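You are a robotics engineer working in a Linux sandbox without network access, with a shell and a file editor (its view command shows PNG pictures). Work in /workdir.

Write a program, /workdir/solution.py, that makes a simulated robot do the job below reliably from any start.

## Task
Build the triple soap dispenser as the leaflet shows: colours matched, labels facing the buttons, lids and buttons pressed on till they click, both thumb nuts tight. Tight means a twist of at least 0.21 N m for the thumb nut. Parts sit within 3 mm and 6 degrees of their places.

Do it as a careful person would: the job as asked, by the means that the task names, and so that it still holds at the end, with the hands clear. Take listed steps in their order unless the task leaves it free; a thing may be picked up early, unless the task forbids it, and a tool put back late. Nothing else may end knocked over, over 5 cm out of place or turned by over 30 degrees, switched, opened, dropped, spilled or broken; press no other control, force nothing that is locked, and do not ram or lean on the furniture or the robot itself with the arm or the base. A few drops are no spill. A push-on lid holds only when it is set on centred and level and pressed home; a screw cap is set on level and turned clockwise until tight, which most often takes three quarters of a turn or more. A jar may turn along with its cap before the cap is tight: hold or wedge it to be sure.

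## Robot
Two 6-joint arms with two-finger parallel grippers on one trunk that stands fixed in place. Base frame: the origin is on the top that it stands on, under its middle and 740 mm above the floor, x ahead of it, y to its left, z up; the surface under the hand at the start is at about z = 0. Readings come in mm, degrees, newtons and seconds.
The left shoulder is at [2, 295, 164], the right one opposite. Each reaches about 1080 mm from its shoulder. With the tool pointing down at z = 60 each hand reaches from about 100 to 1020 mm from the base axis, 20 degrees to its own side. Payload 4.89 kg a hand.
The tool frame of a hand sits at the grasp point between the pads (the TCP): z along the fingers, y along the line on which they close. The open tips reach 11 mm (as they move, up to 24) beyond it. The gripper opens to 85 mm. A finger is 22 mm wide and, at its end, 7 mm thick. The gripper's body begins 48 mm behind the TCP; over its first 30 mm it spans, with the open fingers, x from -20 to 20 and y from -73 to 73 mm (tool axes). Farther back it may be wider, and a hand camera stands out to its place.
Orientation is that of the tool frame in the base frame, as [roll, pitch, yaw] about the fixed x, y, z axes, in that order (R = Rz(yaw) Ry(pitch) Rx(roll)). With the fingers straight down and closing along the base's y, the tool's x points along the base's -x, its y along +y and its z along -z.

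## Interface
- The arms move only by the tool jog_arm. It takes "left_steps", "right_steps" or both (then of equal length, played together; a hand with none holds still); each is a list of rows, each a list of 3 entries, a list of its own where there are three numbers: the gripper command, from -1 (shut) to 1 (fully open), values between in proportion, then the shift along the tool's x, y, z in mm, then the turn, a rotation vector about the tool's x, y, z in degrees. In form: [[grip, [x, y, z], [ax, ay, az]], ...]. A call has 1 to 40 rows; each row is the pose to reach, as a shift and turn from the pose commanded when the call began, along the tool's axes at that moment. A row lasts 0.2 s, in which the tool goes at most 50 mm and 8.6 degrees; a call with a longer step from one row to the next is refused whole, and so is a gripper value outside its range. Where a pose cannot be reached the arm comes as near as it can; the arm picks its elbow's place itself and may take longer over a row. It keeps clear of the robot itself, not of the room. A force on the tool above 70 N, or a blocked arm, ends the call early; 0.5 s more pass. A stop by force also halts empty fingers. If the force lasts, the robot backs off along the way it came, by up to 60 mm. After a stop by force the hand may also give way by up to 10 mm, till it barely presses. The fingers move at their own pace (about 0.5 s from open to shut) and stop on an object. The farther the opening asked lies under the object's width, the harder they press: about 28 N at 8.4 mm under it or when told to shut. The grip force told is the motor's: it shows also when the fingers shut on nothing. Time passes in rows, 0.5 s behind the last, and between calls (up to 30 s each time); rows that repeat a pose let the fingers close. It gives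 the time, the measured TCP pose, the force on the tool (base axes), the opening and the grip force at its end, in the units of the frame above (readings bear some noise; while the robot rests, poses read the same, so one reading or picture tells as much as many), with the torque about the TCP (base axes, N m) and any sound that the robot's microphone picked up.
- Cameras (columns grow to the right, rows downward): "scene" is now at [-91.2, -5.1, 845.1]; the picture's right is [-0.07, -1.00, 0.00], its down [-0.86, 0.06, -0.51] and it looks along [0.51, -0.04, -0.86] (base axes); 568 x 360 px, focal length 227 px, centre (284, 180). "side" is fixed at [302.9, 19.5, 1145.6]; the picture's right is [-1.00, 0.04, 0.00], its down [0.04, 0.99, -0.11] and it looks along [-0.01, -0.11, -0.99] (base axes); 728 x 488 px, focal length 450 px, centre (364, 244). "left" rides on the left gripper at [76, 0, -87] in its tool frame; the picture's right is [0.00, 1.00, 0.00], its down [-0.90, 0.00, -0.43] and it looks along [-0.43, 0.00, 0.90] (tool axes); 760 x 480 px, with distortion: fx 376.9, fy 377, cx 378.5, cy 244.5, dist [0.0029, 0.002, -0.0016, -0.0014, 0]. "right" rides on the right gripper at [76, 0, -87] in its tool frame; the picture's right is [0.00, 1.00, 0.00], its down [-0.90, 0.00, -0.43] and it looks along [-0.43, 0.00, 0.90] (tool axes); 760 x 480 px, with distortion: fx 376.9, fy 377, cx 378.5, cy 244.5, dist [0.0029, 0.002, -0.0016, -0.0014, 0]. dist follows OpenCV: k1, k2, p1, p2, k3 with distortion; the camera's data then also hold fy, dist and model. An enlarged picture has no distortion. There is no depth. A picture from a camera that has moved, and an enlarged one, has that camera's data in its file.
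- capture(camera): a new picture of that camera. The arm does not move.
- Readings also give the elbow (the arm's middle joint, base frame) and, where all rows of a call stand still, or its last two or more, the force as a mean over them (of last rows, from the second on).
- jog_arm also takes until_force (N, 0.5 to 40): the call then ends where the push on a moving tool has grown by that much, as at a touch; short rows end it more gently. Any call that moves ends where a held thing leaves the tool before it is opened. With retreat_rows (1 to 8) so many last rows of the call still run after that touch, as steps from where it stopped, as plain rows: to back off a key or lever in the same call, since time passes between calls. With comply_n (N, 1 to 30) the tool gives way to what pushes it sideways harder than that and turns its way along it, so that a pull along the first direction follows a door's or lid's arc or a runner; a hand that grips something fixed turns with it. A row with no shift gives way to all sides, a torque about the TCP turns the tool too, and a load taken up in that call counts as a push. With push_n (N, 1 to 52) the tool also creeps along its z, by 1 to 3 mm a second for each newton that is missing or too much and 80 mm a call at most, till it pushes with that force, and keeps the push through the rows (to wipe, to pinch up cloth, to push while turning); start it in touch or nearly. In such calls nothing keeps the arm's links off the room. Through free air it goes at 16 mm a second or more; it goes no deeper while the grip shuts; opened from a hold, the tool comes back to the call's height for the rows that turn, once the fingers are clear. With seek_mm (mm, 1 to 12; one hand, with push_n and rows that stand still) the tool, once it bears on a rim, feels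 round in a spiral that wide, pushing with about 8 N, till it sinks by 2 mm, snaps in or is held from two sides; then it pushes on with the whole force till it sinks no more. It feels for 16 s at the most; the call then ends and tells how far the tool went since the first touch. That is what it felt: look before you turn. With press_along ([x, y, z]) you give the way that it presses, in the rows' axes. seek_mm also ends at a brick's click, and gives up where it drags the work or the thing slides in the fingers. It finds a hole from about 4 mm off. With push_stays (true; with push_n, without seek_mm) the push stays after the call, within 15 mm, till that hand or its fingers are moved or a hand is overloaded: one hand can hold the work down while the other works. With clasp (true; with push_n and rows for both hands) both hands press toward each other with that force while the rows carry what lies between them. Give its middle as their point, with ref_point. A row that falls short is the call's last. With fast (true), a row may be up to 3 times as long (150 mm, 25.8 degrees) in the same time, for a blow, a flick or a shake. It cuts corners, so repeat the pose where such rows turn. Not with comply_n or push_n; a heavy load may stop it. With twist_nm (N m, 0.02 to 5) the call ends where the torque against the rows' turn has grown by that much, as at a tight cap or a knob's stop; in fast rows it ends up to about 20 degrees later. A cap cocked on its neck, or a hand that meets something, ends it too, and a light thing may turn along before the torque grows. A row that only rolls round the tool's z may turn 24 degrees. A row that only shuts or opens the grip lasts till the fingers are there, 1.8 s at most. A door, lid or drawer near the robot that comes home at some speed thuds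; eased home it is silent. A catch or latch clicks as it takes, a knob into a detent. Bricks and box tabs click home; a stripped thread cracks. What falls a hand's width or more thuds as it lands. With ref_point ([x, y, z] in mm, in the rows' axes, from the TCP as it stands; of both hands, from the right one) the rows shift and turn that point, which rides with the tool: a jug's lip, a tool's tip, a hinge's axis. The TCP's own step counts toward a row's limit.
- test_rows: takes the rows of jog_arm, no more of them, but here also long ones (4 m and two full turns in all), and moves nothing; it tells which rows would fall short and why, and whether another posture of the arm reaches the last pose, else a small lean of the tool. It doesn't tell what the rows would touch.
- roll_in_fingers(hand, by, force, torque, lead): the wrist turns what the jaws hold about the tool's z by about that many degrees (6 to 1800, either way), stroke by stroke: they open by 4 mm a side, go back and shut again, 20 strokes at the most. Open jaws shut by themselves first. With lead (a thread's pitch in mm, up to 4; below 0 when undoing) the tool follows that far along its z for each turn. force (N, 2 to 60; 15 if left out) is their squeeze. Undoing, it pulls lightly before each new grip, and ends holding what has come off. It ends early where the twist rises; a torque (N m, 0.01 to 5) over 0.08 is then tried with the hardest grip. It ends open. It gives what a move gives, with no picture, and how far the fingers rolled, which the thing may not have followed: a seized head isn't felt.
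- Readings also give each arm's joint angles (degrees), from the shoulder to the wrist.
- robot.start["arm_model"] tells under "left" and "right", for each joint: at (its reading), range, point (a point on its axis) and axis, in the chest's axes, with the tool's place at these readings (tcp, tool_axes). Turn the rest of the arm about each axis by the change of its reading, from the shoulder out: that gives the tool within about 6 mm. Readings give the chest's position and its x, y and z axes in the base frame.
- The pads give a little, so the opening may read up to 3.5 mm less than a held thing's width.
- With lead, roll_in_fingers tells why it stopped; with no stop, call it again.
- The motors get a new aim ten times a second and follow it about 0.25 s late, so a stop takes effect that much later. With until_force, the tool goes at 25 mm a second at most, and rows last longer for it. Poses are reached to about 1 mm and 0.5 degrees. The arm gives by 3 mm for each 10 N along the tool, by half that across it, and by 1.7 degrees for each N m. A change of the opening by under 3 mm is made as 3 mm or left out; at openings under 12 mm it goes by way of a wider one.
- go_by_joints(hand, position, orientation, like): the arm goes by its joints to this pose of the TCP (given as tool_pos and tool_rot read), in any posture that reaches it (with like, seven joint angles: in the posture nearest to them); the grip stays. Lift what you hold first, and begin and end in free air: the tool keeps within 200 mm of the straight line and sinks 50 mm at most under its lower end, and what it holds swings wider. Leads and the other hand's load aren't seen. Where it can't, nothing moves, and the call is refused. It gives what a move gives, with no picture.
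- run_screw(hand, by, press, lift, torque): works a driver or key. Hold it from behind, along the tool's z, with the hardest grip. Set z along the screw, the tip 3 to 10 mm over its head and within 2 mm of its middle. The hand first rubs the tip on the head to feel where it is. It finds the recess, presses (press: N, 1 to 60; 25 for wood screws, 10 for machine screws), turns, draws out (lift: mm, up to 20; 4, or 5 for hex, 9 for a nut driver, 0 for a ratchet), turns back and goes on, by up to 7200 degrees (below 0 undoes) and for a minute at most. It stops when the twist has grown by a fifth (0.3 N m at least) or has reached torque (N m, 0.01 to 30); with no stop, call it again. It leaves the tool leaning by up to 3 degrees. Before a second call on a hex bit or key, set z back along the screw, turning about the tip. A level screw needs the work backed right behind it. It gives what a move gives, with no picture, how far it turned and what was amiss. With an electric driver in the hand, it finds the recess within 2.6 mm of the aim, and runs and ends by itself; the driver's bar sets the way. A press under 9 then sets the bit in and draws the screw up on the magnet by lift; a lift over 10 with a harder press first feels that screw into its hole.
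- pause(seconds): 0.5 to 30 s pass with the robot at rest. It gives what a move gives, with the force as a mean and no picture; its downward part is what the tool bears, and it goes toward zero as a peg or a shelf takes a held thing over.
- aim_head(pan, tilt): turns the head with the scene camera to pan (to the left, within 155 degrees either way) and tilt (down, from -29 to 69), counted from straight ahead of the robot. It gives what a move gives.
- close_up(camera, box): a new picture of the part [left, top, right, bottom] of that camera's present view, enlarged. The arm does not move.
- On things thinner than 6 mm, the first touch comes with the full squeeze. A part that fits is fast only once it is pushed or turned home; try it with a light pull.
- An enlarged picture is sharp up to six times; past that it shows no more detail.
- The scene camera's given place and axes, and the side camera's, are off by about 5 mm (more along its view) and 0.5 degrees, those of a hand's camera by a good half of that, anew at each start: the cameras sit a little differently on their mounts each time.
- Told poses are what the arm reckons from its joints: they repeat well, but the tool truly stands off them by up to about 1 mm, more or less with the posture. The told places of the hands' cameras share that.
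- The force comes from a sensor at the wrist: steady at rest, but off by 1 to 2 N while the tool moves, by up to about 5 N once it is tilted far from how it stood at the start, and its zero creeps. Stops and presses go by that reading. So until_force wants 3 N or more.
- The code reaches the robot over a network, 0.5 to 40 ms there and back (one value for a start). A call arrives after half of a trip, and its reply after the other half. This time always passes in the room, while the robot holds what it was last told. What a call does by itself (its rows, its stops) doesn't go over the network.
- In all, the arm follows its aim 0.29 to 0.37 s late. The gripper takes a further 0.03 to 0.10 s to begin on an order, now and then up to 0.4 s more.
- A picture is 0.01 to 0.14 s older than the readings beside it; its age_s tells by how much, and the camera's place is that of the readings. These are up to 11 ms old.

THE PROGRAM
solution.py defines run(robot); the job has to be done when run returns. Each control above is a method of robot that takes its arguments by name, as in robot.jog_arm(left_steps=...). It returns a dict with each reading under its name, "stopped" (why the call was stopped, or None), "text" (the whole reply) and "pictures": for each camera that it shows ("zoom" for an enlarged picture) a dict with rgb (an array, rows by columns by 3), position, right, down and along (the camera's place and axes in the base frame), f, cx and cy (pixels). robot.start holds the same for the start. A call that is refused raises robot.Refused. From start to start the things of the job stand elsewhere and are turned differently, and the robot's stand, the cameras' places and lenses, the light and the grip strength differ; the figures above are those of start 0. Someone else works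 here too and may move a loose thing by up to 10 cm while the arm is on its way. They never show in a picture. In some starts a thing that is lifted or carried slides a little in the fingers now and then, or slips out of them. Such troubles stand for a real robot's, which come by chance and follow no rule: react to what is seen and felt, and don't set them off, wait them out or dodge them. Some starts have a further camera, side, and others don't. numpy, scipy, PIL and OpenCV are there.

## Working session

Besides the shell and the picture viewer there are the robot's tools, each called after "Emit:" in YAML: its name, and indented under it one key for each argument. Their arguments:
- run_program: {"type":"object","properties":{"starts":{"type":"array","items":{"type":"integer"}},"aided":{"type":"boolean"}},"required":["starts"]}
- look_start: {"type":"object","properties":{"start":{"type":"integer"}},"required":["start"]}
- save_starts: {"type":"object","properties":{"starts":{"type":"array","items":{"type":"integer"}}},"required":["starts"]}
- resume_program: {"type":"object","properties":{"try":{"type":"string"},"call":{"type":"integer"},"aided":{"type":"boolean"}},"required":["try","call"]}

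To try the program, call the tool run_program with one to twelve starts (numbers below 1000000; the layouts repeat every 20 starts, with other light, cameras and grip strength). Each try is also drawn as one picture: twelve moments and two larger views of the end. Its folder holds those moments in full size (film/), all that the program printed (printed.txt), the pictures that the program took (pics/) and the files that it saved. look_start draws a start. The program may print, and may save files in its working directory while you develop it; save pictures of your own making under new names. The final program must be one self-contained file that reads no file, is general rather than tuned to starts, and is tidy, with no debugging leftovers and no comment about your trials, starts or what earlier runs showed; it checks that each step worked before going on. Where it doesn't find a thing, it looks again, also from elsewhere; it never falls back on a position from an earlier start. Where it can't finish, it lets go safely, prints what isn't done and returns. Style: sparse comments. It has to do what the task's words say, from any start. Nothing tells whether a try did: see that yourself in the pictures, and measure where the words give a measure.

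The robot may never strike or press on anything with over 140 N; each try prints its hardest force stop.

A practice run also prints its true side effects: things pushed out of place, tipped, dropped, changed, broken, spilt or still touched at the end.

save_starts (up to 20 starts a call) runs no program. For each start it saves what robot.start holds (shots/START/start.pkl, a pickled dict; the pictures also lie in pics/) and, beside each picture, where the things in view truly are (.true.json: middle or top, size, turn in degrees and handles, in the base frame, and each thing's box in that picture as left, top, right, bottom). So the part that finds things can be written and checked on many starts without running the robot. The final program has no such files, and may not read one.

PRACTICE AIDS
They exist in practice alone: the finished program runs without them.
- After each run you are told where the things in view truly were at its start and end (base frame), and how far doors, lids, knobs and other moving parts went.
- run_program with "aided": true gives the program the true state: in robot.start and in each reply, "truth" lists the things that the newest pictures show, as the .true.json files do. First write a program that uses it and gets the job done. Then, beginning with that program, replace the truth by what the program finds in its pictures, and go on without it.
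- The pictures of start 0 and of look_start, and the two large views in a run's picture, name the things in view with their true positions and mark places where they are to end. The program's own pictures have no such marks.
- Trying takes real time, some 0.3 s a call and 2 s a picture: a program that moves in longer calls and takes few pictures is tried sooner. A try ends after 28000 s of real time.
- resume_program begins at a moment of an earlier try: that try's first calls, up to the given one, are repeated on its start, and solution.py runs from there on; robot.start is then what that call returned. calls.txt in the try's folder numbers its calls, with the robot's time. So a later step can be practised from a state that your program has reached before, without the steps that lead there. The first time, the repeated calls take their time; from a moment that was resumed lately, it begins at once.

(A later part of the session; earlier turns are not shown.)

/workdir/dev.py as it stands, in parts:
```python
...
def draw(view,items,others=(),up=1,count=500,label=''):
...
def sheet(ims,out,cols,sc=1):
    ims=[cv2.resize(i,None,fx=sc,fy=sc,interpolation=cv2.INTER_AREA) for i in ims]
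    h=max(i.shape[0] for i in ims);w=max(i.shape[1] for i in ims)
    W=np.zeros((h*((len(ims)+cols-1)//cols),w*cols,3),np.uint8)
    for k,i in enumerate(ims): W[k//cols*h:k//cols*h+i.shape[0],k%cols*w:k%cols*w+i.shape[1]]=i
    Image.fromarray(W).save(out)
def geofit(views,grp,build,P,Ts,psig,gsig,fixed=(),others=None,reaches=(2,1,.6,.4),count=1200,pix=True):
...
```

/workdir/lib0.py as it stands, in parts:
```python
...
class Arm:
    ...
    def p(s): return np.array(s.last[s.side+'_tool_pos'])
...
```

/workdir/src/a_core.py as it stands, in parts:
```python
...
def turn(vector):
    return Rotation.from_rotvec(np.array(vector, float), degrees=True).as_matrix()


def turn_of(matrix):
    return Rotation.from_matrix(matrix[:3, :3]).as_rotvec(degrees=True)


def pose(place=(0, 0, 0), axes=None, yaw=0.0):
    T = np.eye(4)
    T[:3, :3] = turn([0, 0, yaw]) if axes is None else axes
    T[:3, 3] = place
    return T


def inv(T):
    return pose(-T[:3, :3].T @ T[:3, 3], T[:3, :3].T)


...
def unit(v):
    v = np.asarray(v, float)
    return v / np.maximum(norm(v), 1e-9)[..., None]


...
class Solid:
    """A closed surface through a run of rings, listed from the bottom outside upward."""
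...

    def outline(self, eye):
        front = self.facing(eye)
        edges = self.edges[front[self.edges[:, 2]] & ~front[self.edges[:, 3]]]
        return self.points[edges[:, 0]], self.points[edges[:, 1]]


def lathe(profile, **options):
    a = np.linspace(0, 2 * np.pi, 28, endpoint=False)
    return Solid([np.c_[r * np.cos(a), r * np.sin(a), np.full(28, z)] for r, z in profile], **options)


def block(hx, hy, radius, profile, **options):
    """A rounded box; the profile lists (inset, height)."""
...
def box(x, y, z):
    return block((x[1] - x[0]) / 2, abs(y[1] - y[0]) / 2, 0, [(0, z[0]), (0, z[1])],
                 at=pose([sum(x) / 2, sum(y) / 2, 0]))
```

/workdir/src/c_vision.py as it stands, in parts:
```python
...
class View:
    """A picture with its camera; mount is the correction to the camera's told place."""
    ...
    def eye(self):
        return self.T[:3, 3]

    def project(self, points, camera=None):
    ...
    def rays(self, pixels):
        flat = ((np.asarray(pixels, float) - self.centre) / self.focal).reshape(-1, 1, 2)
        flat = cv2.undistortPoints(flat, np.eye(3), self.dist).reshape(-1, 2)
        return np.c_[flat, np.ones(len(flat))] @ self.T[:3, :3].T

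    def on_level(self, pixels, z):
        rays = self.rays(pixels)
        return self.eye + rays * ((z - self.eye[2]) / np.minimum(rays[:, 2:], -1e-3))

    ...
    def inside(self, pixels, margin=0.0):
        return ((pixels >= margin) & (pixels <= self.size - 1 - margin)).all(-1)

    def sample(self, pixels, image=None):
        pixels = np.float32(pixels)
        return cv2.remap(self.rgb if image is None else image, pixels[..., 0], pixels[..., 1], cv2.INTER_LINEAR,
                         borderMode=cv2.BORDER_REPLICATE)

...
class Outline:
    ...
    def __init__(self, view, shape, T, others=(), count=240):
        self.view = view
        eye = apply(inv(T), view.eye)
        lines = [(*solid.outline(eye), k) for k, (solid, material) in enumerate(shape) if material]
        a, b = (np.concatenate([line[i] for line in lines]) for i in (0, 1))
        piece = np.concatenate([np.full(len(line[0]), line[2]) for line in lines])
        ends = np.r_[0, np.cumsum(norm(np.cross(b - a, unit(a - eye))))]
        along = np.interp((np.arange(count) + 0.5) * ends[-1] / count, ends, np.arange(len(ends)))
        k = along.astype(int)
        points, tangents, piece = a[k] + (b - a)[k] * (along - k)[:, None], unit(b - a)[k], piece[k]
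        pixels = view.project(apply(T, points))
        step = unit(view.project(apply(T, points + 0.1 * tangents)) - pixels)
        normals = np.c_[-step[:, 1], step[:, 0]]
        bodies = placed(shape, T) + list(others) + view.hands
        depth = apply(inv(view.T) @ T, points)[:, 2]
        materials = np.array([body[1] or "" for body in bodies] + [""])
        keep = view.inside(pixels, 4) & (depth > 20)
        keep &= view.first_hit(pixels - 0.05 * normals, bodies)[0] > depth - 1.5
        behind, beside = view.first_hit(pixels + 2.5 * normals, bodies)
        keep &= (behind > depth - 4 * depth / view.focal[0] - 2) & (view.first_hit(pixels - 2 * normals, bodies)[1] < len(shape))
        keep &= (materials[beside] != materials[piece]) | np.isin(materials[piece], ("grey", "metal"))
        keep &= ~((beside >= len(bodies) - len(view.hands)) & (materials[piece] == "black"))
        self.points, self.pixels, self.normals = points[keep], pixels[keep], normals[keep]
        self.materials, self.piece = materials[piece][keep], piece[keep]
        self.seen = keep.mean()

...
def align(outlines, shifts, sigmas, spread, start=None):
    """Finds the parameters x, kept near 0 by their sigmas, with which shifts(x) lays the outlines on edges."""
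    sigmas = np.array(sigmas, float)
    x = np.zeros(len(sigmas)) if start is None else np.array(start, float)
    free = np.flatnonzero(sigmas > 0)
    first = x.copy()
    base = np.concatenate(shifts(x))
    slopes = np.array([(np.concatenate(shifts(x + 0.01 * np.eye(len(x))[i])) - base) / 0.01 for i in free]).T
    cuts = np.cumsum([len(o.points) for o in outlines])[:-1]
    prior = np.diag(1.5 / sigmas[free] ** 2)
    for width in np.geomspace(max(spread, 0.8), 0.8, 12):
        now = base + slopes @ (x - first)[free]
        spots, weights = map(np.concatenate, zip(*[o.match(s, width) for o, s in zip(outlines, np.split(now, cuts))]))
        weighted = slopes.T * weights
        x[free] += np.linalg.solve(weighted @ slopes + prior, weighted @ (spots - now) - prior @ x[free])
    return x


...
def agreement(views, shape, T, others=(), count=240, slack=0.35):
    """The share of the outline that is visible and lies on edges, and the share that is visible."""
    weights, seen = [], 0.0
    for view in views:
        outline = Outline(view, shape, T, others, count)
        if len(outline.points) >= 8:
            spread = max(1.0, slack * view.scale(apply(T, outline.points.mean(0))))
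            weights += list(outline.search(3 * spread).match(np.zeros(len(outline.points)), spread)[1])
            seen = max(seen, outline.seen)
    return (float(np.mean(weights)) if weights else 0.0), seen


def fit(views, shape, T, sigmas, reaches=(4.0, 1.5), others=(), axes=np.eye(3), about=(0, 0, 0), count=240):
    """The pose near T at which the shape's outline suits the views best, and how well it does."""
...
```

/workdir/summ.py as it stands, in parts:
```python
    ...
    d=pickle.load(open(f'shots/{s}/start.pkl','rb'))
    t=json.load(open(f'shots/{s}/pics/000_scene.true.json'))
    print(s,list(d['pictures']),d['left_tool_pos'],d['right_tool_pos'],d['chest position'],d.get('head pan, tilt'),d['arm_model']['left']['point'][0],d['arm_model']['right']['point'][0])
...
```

Emit:
run_program:
  starts: [10]
  aided: true

```text
start 10: the program ran to its end; ended at 55 s after 406 calls; force stops 0; side effects: none; picture: runs/004_start10/film.png
truly, at the start (base frame, mm): dispenser frame middle [297.0, -18.0, 97.0], turned -169.0 degrees; dispenser nozzle middle [291.0, 426.0, 26.0], turned -95.0 degrees; rubber valve middle [206.0, 433.0, 20.0], turned -95.0 degrees; soap tank middle [383.0, 331.0, 40.0], turned -95.0 degrees; dispenser nozzle middle [283.0, 340.0, 26.0], turned -95.0 degrees; rubber valve middle [198.0, 347.0, 20.0], turned -95.0 degrees; soap tank middle [375.0, 245.0, 40.0], turned -95.0 degrees; dispenser nozzle middle [276.0, 254.0, 26.0], turned -95.0 degrees; rubber valve middle [191.0, 262.0, 20.0], turned -95.0 degrees; soap tank middle [390.0, 417.0, 40.0], turned -95.0 degrees; lock bar middle [413.0, -311.0, 17.0], turned -90.0 degrees; tank lid middle [337.0, -397.0, 16.0], turned -90.0 degrees;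 push button middle [260.0, -396.0, 17.0], turned -90.0 degrees; tank lid middle [338.0, -225.0, 16.0], turned -90.0 degrees; push button middle [261.0, -310.0, 17.0], turned -90.0 degrees; tank lid middle [338.0, -311.0, 16.0], turned -90.0 degrees
truly, at the end (base frame, mm): dispenser frame middle [297.0, -18.0, 97.0], turned -169.0 degrees; dispenser nozzle middle [291.0, 426.0, 26.0], turned -95.0 degrees; rubber valve middle [206.0, 433.0, 20.0], turned -95.0 degrees; soap tank middle [383.0, 331.0, 40.0], turned -95.0 degrees; dispenser nozzle middle [283.0, 340.0, 26.0], turned -95.0 degrees; rubber valve middle [198.0, 347.0, 20.0], turned -95.0 degrees; soap tank middle [375.0, 245.0, 40.0], turned -95.0 degrees; dispenser nozzle middle [276.0, 254.0, 26.0], turned -95.0 degrees; rubber valve middle [191.0, 262.0, 20.0], turned -95.0 degrees; soap tank middle [390.0, 417.0, 40.0], turned -95.0 degrees; lock bar middle [413.0, -311.0, 17.0], turned -90.0 degrees; tank lid middle [337.0, -397.0, 16.0], turned -90.0 degrees; push button middle [260.0, -396.0, 17.0], turned -90.0 degrees; tank lid middle [338.0, -225.0, 16.0], turned -90.0 degrees; push button middle [261.0, -310.0, 17.0], turned -90.0 degrees; tank lid middle [338.0, -311.0, 16.0], turned -90.0 degrees
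00] 0 XXXXXX...
[240, -400] 30 XXXXXX...
[240, -400] 60 XXXXXXX..
[240, -400] 90 XXXXXXXXX
[240, -400] 120 X.XXXXXXX
[270, -432] -150 ....XXXXX
[270, -432] -120 ...XXXXXX
[270, -432] -90 XXXXXXXXX
[270, -432] -60 XXXXXX...
[270, -432] -30 XXXXX....
[270, -432] 0 XXXXX....
[270, -432] 30 XXXXX....
[270, -432] 60 XXXXXX...
[270, -432] 90 XXXXXXXXX
[270, -432] 120 ....XXXXX
right hand would fall short: row 2, 3 (row 2: the arm would meet the robot's body; short by 45.0 mm and 0.0 degrees; no clear posture reaches the last pose from here; it does with the tool turned by [-13.0, -8.0, 0.0] degrees about the base axes)
a 16.5 [399.6, 99.8, 300.0] [179.9, 0.2, -180.0] F [0.2, 0.1, -0.1] T [0.0, 0.05, 0.02] w 85.3 0.0 None
p 18.0 [400.0, 100.1, 300.1] [180.0, 0.1, 179.9] F [0.4, 0.2, 0.1] T [-0.02, 0.07, 0.02] w 85.3 0.1 None
[0.5, 0, 0] 18.8 [399.3, 100.2, 300.3] [180.0, 0.1, 179.9] [399.3, 100.2, 300.2]
[0.5, 0, 0] 20.7 [399.3, 100.2, 300.3] [180.0, 0.1, 179.9] [399.3, 100.2, 300.3]
[-0.3, 0, 0] 22.5 [399.3, 100.2, 300.3] [180.0, 0.1, 179.9] [399.3, 100.2, 300.3]
[-0.3, 0, 0] 24.4 [399.3, 100.2, 300.3] [180.0, 0.1, 179.9] [399.3, 100.2, 300.3]
[0, 0.4, 0] 26.2 [399.3, 100.2, 300.3] [180.0, 0.1, 179.9] [399.3, 100.2, 300.3]
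[0, -0.4, 0] 28.1 [399.3, 100.2, 300.3] [180.0, 0.1, 179.9] [399.3, 100.2, 300.3]
[0, 0, 0] 29.9 [399.3, 100.2, 300.3] [180.0, 0.1, 179.9] [399.3, 100.2, 300.3]
[0, 0, 5] 31.8 [399.3, 100.4, 295.6] [180.0, 0.1, 179.9] [399.2, 100.4, 295.7]
[0, 0, 5] 33.6 [399.1, 100.1, 290.0] [180.0, 0.1, 179.9] [399.1, 100.2, 290.2]
[0, 0, 5] 35.4 [399.3, 100.2, 285.3] [180.0, 0.1, 179.9] [399.3, 100.2, 285.4]
[0, 0, 20] 37.3 [399.6, 100.1, 264.7] [180.0, 0.1, 179.9] [399.5, 100.2, 264.9]
[0, 0, -35] 39.1 [399.2, 100.4, 300.2] [-179.9, 0.1, 179.9] [399.3, 100.3, 300.0]
[2, 0, 0] 41.0 [398.0, 99.4, 299.9] [180.0, 0.1, 179.9] [398.0, 99.5, 299.9]
[-2, 0, 0] 42.8 [399.0, 100.2, 299.7] [180.0, 0.1, 179.9] [399.0, 100.2, 299.7]
[50, 0, 0] 44.7 [349.4, 100.0, 300.0] [180.0, 0.2, -180.0] [349.8, 99.9, 299.9]
[-50, 0, 0] 46.5 [400.1, 100.4, 299.2] [180.0, -0.1, -180.0] [400.0, 99.9, 299.3]
[0, 50, 0] 48.4 [399.7, 150.3, 300.4] [-179.8, 0.1, 179.9] [399.8, 150.0, 300.3]
[0, -50, 0] 50.2 [399.6, 100.0, 299.6] [179.8, 0.1, 180.0] [399.6, 100.4, 299.8]
[0, 0, 0.3] [399.6, 100.4, 299.8] [-180.0, 0.1, 180.0]
[0, 0, -0.3] [399.6, 100.4, 299.8] [-180.0, 0.1, 180.0]
[0.3, 0, 0] [399.6, 100.4, 299.8] [-180.0, 0.1, 180.0]
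[-0.3, 0, 0] [399.6, 100.4, 299.8] [-180.0, 0.1, 180.0]
```

```bash
cd /workdir; head -48 runs/004_start10/printed.txt | cut -c1-900
```

```text
{'stopped': None, 'text': "right hand would fall short: row 1, 2 (row 1: the arm would meet the robot's body; short by 37.0 mm and 16.0 degrees; no clear posture reaches the last pose from here; it does with the tool turned by [-15.0, 0.0, 0.0] degrees about the base axes)", 'right hand would fall short': "row 1, 2 (row 1: the arm would meet the robot's body; short by 37.0 mm and 16.0 degrees; no clear posture reaches the last pose from here; it does with the tool turned by [-15.0, 0.0, 0.0] degrees about the base axes)", 'truth': [{'name': 'dispenser frame', 'centre': [297.0, -18.0, 97.0], 'size': [250.0, 126.0, 195.0], 'yaw': -169.0, 'tilt': 0, 'foot_top_z': [0.0, 195.0]}, {'name': 'dispenser nozzle', 'centre': [291.0, 426.0, 26.0], 'size': [32.0, 32.0, 43.0], 'yaw': -95.0, 'tilt': 0, 'foot_top_z': [4.0, 47.0]}, {'name': 'rubber valve', 'centre': [206.0, 433.0, 20.0], 'size': [15.0, 15
{'stopped': None, 'text': 'every row is in reach', 'every row is in reach': '', 'truth': [{'name': 'dispenser frame', 'centre': [297.0, -18.0, 97.0], 'size': [250.0, 126.0, 195.0], 'yaw': -169.0, 'tilt': 0, 'foot_top_z': [0.0, 195.0]}, {'name': 'dispenser nozzle', 'centre': [291.0, 426.0, 26.0], 'size': [32.0, 32.0, 43.0], 'yaw': -95.0, 'tilt': 0, 'foot_top_z': [4.0, 47.0]}, {'name': 'rubber valve', 'centre': [206.0, 433.0, 20.0], 'size': [15.0, 15.0, 31.0], 'yaw': -95.0, 'tilt': 0, 'foot_top_z': [4.0, 35.0]}, {'name': 'soap tank', 'centre': [383.0, 331.0, 40.0], 'size': [52.0, 52.0, 72.0], 'yaw': -95.0, 'tilt': 0, 'foot_top_z': [4.0, 76.0]}, {'name': 'dispenser nozzle', 'centre': [283.0, 340.0, 26.0], 'size': [32.0, 32.0, 43.0], 'yaw': -95.0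, 'tilt': 0, 'foot_top_z': [4.0, 47.0]}, {'name': 'rubber valve', 'centre': [198.0, 347.0, 20.0], 'size': [15.0, 15.0, 31.0], 'yaw': -95.0, 'tilt': 
[198, -356] -150 ...XXXXXX
[198, -356] -120 ..XXXXXXX
[198, -356] -90 .XXXXXXXX
[198, -356] -60 XXXXXXXXX
[198, -356] -30 XXXXXXXXX
[198, -356] 0 XXXXXXXX.
[198, -356] 30 XXXXXX...
[198, -356] 60 XXXXXXX..
[198, -356] 90 XXXXXXXX.
[198, -356] 120 XXXXXXXXX
[220, -426] -150 ..XXXXXXX
[220, -426] -120 .XXXXXXXX
[220, -426] -90 XXXXXXXXX
[220, -426] -60 XXXXXXXXX
[220, -426] -30 XXXXXXX..
[220, -426] 0 XXXXXX...
[220, -426] 30 XXXXXXX..
[220, -426] 60 XXXXXXXX.
[220, -426] 90 XXXXXXXXX
[220, -426] 120 XXXXXXXXX
[240, -400] -150 ...XXXXXX
[240, -400] -120 ..XXXXXXX
[240, -400] -90 XXXXXXXXX
[240, -400] -60 XXXXXXXXX
[240, -400] -30 XXXXXXX..
[240, -400] 0 XXXXXX...
[240, -400] 30 XXXXXX...
[240, -400] 60 XXXXXXX..
[240, -400] 90 XXXXXXXXX
[240, -400] 120 X.XXXXXXX
[270, -432] -150 ....XXXXX
[270, -432] -120 ...XXXXXX
[270, -432] -90 XXXXXXXXX
[270, -432] -60 XXXXXX...
[270, -432] -30 XXXXX....
[270, -432] 0 XXXXX....
[270, -432] 30 XXXXX....
[270, -432] 60 XXXXXX...
[270, -432] 90 XXXXXXXXX
[270, -432] 120 ....XXXXX
right hand would fall short: row 2, 3 (row 2: the arm would meet the robot's body; short by 45.0 mm and 0.0 degrees; no clear posture reaches the last pose from here; it does with the tool turned by [-13.0, -8.0, 0.0] degrees about the base axes)
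a 16.5 [399.6, 99.8, 300.0] [179.9, 0.2, -180.0] F [0.2, 0.1, -0.1] T [0.0, 0.05, 0.02] w 85.3 0.0 None
p 18.0 [400.0, 100.1, 300.1] [180.0, 0.1, 179.9] F [0.4, 0.2, 0.1] T [-0.02, 0.07, 0.02] w 85.3 0.1 None
[0.5, 0, 0] 18.8 [399.3, 100.2, 300.3] [180.0, 0.1, 179.9] [399.3, 100.2, 300.2]
[0.5, 0, 0] 20.7 [399.3, 100.2, 300.3] [180.0, 0.1, 179.9] [399.3, 100.2, 300.3]
[-0.3, 0, 0] 22.5 [399.3, 100.2, 300.3] [180.0, 0.1, 179.9] [399.3, 100.2, 300.3]
```

```bash
cd /workdir; python3 - <<'E'
s=open('src/a_core.py').read()
s=s.replace('''        return self.points[edges[:, 0]], self.points[edges[:, 1]]
''','''        a, b = self.points[edges[:, 0]], self.points[edges[:, 1]]
        ray = unit(a - eye)
        third = self.points[self.faces[edges[:, 2]]].sum(1) - 2 * a - b
        width = abs((third * unit(np.cross(b - a, ray))).sum(1))
        grazed = (abs((self.normals[edges[:, 2]] * ray).sum(1)) < 0.3) & (width > 0.45) & (width < 4)
        return a, b, np.where(grazed, 0.2, 1.0)
''').replace('''    def outline(self, eye):
''','''    def outline(self, eye):
        """Ends of the outline's edges, and their trust: a face seen at a grazing angle mirrors what lies beside it."""
''')
open('src/a_core.py','w').write(s)
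s=open('src/c_vision.py').read()
s=s.replace("a, b = (np.concatenate([line[i] for line in lines]) for i in (0, 1))","a, b, trust = (np.concatenate([line[i] for line in lines]) for i in range(3))").replace("line[2]) for line in lines])","line[3]) for line in lines])")
s=s.replace("self.materials, self.piece = materials[piece][keep], piece[keep]","self.materials, self.piece, self.trust = materials[piece][keep], piece[keep], trust[k][keep]")
s=s.replace("weighted = slopes.T * weights","weighted = slopes.T * weights * trust").replace("    prior = np.diag","    trust = np.concatenate([o.trust for o in outlines])\n    prior = np.diag")
s=s.replace('''    weights, seen = [], 0.0
''','''    weights, trust, seen = [], [], 0.0
''').replace("            seen = max(seen","            trust += list(outline.trust)\n            seen = max(seen").replace("float(np.mean(weights))","float(np.average(weights, weights=trust))")
open('src/c_vision.py','w').write(s)
E
cat > g2.py <<'E'
from dev import *
d=pickle.load(open('runs/003_start0/views.pkl','rb'))
def ext(w): return np.sqrt(57.5**2-(w/2-5.5)**2)-44
def fingers(p,w=85):
    tip=11+ext(w);S=[]
    for s in(-1,1):
        y0=w/2+p['dy'];prof=[(0,y0),(0,y0+p['t'])]
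        a=np.linspace(0,np.pi/2,5);r=p['r'];hx=p['hx']
        o=np.r_[[[-hx,tip-p['L']],[hx,tip-p['L']]],np.c_[hx-r+r*np.cos(a),tip-r+r*np.sin(a)],np.c_[-hx+r-r*np.sin(a),tip-r+r*np.cos(a)]]
        at=pose(axes=turn([0,0,90+90*s])@turn([90,0,0]))
        S.append((Solid([np.c_[o,y+p['sp']*(o[:,1]-tip)/30] for _,y in prof],at=at),'black'))
        S.append((box((-8,8),(s*(w/2+7),s*(w/2+15)),(tip-45,tip-6)),None))
        S.append((box((-19,19),(s*(w/2+1),s*(w/2+15)),(tip-60,tip-41)),None))
    return S
V=[];G=[];Ts=[]
for s in range(20):
    st=pickle.load(open(f'shots/{s}/start.pkl','rb'))
    for side in('left','right'):
        v=View(st['pictures'][side]);tool=pose(st[side+'_tool_pos'],Rotation.from_euler('xyz',st[side+'_tool_rot'],degrees=True).as_matrix())
        v.T=inv(tool)@v.T;V.append(v)
print(np.mean([v.T for v in V],0).round(4).tolist(),np.std([v.T for v in V],0))
P=dict(dy=0,t=7.4,r=5,hx=11,L=37.5,sp=0)
for v in V:
    T,q=fit([v],fingers(P),np.eye(4),[2,2,2,.2,.2,.2],(4,2,1),about=[76,0,-87],count=500);Ts.append(T)
print(np.mean([T[:3,3] for T in Ts],0),np.std([T[:3,3] for T in Ts],0))
P,Ts=geofit(V,range(40),fingers,P,Ts,[1,1,1,0,0,.2],1,fixed=('dy','L'),reaches=(.6,.4),count=500,pix=False)
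print(np.mean([T[:3,3] for T in Ts],0),np.std([T[:3,3] for T in Ts],0),np.std([turn_of(T) for T in Ts],0))
print([round(agreement([v],fingers(P),T)[0],2) for v,T in zip(V,Ts)])
ims=[draw(V[3],[(fingers(P),Ts[3])],up=2)[:400,300:1220]]
ML=pose([1.31,.1,.84],turn([.03,-.16,-.13]))
def part(names,build,P,Ts,fixed=()):
    V=[View(d[n],gains=[.92,1,1.1]) for n in names]
    Ts=[fit([v],build(P),T,[5,5,5,1,1,2],(8,5,3,1.5,1),count=500)[0] for v,T in zip(V,Ts)]
    P,Ts=geofit(V,range(len(V)),build,P,Ts,[1,1,1,.5,.5,.5],1,fixed=fixed,reaches=(1,.6,.4),count=600,pix=False)
    print([round(agreement([v],build(P),T)[0],2) for v,T in zip(V,Ts)],[T[:3,3] for T in Ts])
    return [draw(v,[(build(P),T)]) for v,T in zip(V,Ts)]
nut=lambda p:[(lathe([(p['ri'],0),(p['r']-p['c'],0),(p['r'],p['c']),(p['r'],p['h']-p['c']),(p['r']-p['c'],p['h']),(p['ri'],p['h'])],hollow=True),'metal')]
ims+=part(['nut_prez'],nut,dict(r=15,ri=4.3,c=1,h=12),[pose([267,-342,4])],('c',))
bar=lambda p:[(box((-123,123),(-13,13),(0,8)),'metal'),(lathe([(p['r'],8),(p['r'],8.05)],at=pose([-p['x'],0,0])),'metal')]
ims+=part(['bar_end'],bar,dict(r=5.2,x=112),[pose([482,-388,13],yaw=-90)])
nz=lambda p:[(lathe([(p['tip'],0),(p['rb'],p['c']),(p['rb'],p['f0']),(16,p['f0']),(16,p['f1']),(12,p['f1']),(12,43-p['ch']),(12-p['ch'],43),(9.3,43),(8,41.7),(8,p['bot'])]),'grey')]
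ims+=part(['nozzle_side','nozzle_side2'],nz,dict(tip=4,rb=10.3,c=10,f0=28,f1=31,ch=1.2,bot=25),[pose([380,180,373])]*2,('bot',))[1:]
vv=lambda p:[(lathe([(p['r0']-1,0),(p['r0'],1),(p['r0'],p['h0']-1),(p['r0']-1,p['h0']),(p['rn'],p['h0']),(p['rn'],p['h1']),(p['r1']-1,p['h1']),(p['r1'],p['h1']+1),(p['r1'],30),(p['r1']-1,31)]),'green')]
ims+=part(['valve_side','valve_side2'],vv,dict(r0=7.4,h0=12,rn=5,h1=20,r1=6.4),[pose([380,180,384])]*2)[1:]
ld=lambda p:[(block(p['pl'],p['pl'],1.5,[(1,0),(0,1),(0,6)]),'blue'),(block(26,26,p['r'],[(0,p['z0']),(0,p['z1']-1),(1,p['z1'])]),'blue'),(lathe([(9,12),(9,p['top']-1),(8,p['top'])]),'blue')]
ims+=part(['lid_side','lid_side2','lid_prez'],ld,dict(pl=22.5,r=4,z0=6,z1=12,top=24),[pose([380,-180,392])]*2+[pose([408,-387,4])])[1:2]
sheet(ims,'pics/a.png',3,.6)
E
python3 g2.py
```

```text
[[-0.0, -0.9027, -0.4303, 76.85], [1.0, 0.0001, -0.0002, -0.2043], [0.0002, -0.4303, 0.9027, -86.6775], [0.0, 0.0, 0.0, 1.0]] [[0.   0.   0.   0.2 ]
 [0.   0.   0.   0.79]
 [0.   0.   0.   0.35]
 [0.   0.   0.   0.  ]]
[ 0.49 -0.23  0.73] [2.04 1.37 2.97]
{'dy': 0.0, 't': 8.33, 'r': 4.74, 'hx': 10.77, 'L': 37.5, 'sp': 0.09} pix 0.0
[ 0.38 -0.23  0.77] [2.06 1.38 2.99] [0.14 0.09 0.15]
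[0.65, 0.67, 0.69, 0.69, 0.65, 0.61, 0.65, 0.69, 0.66, 0.63, 0.66, 0.67, 0.64, 0.69, 0.65, 0.67, 0.68, 0.67, 0.43, 0.66, 0.65, 0.67, 0.68, 0.66, 0.67, 0.65, 0.64, 0.68, 0.67, 0.66, 0.65, 0.64, 0.43, 0.64, 0.66, 0.69, 0.64, 0.63, 0.68, 0.66]
{'r': 15.01, 'ri': 4.35, 'c': 1.0, 'h': 11.11} pix 0.0
[0.86] [array([ 267.91, -341.6 ,    4.25])]
{'r': 5.46, 'x': 112.02} pix 0.0
[1.0] [array([ 481.14, -387.08,   -0.26])]
{'tip': 3.88, 'rb': 10.34, 'c': 10.06, 'f0': 28.05, 'f1': 31.01, 'ch': 1.17, 'bot': 25.0} pix 0.0
[0.76, 0.93] [array([381.58, 180.48, 370.11]), array([382.01, 182.48, 369.28])]
{'r0': 7.25, 'h0': 11.75, 'rn': 4.84, 'h1': 18.99, 'r1': 5.66} pix 0.0
[0.64, 0.97] [array([382.99, 175.25, 380.9 ]), array([381.83, 182.9 , 380.14])]
{'pl': 22.61, 'r': 3.21, 'z0': 6.02, 'z1': 12.04, 'top': 24.12} pix 0.0
[0.74, 0.89, 0.95] [array([ 378.75, -182.54,  391.95]), array([ 378.83, -182.74,  392.17]), array([ 407.76, -387.49,   -1.13])]
```

View /workdir/pics/a.png

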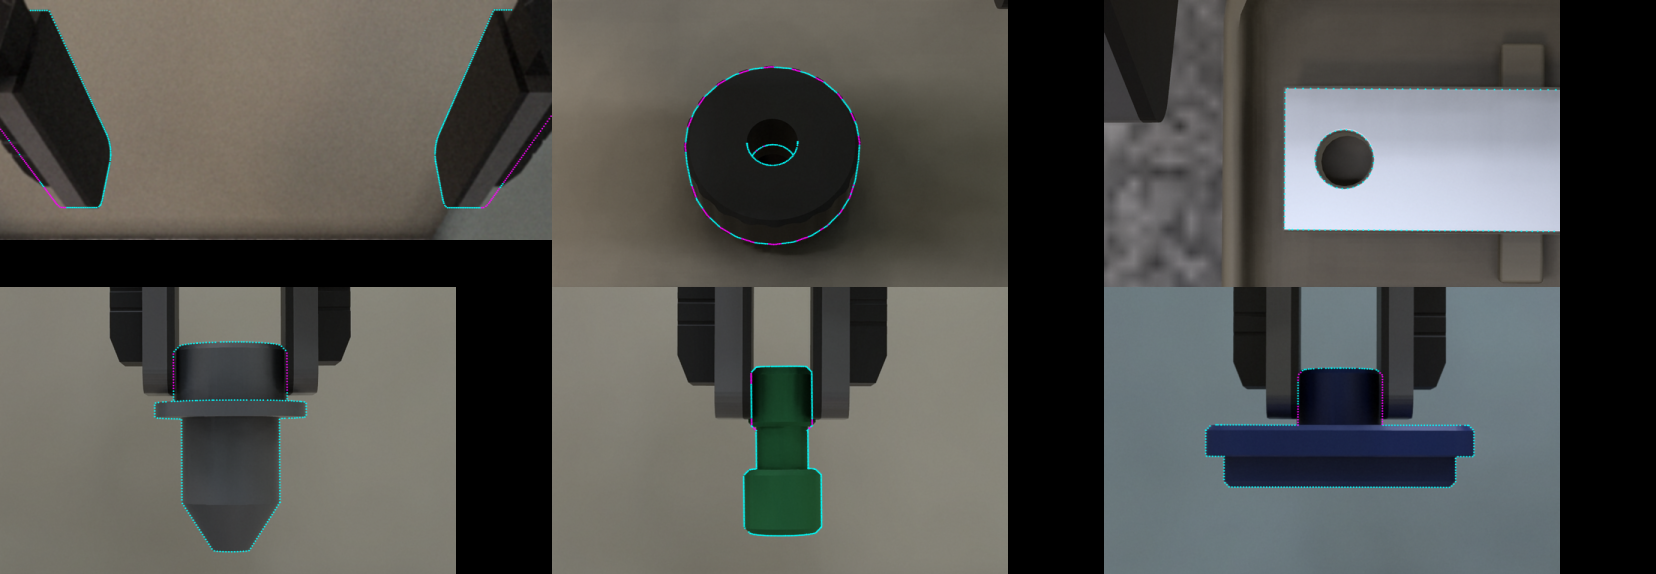

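```bash
cd /workdir; cat > g3.py <<'E'
from dev import *
ims=[]
g=np.mgrid[0:260,0:400].astype(float);G=np.stack([950-g[0]*4,800-g[1]*4,0*g[0]],-1)
for s in range(20):
    st=pickle.load(open(f'shots/{s}/start.pkl','rb'));v=View(st['pictures']['side'])
    px=v.project(G);im=np.uint8(np.clip(v.sample(px)*v.inside(px)[...,None]*1.2,0,255))
    for x in range(0,901,200): cv2.line(im,(0,(950-x)//4),(400,(950-x)//4),(0,255,0),1)
    for y in (-600,0,600): cv2.line(im,((800-y)//4,0),((800-y)//4,260),(0,255,0),1)
    cv2.putText(im,str(s),(3,15),0,.5,(255,255,0),2);ims.append(im)
sheet(ims,'pics/a.png',4)
# leaflet corners in start 0
from PIL import Image
def V(n):
    p=json.load(open(f'runs/002_start0/pics/{n}.json'));p['rgb']=np.array(Image.open(f'runs/002_start0/pics/{n}.png').convert('RGB'));return View(p)
def tri(obs):
    A=0;b=0
    for v,p in obs:
        d=unit(v.rays([p])[0]);M=np.eye(3)-np.outer(d,d);A=A+M;b=b+M@v.eye
    return np.linalg.solve(A,b)
sc,sd=V('000_scene'),V('000_side')
print(tri([(sc,(338,76)),(sd,(143,151))]),tri([(V('004_zoom'),(759-(1301-760),478-(756-479))),(V('000_right'),(458,250)),(sd,(250,173))]),tri([(V('005_zoom'),(759-252,478-(815-479))),(V('000_left'),(452,151))]))
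print(V('000_right').on_level([(456,357)],0))
E
python3 g3.py
```

```text
[ 743.88 -295.4   246.58] [ 583.93 -300.84    6.82] [564.93 123.93   3.09]
[[ 771.29 -283.64    0.  ]]
```

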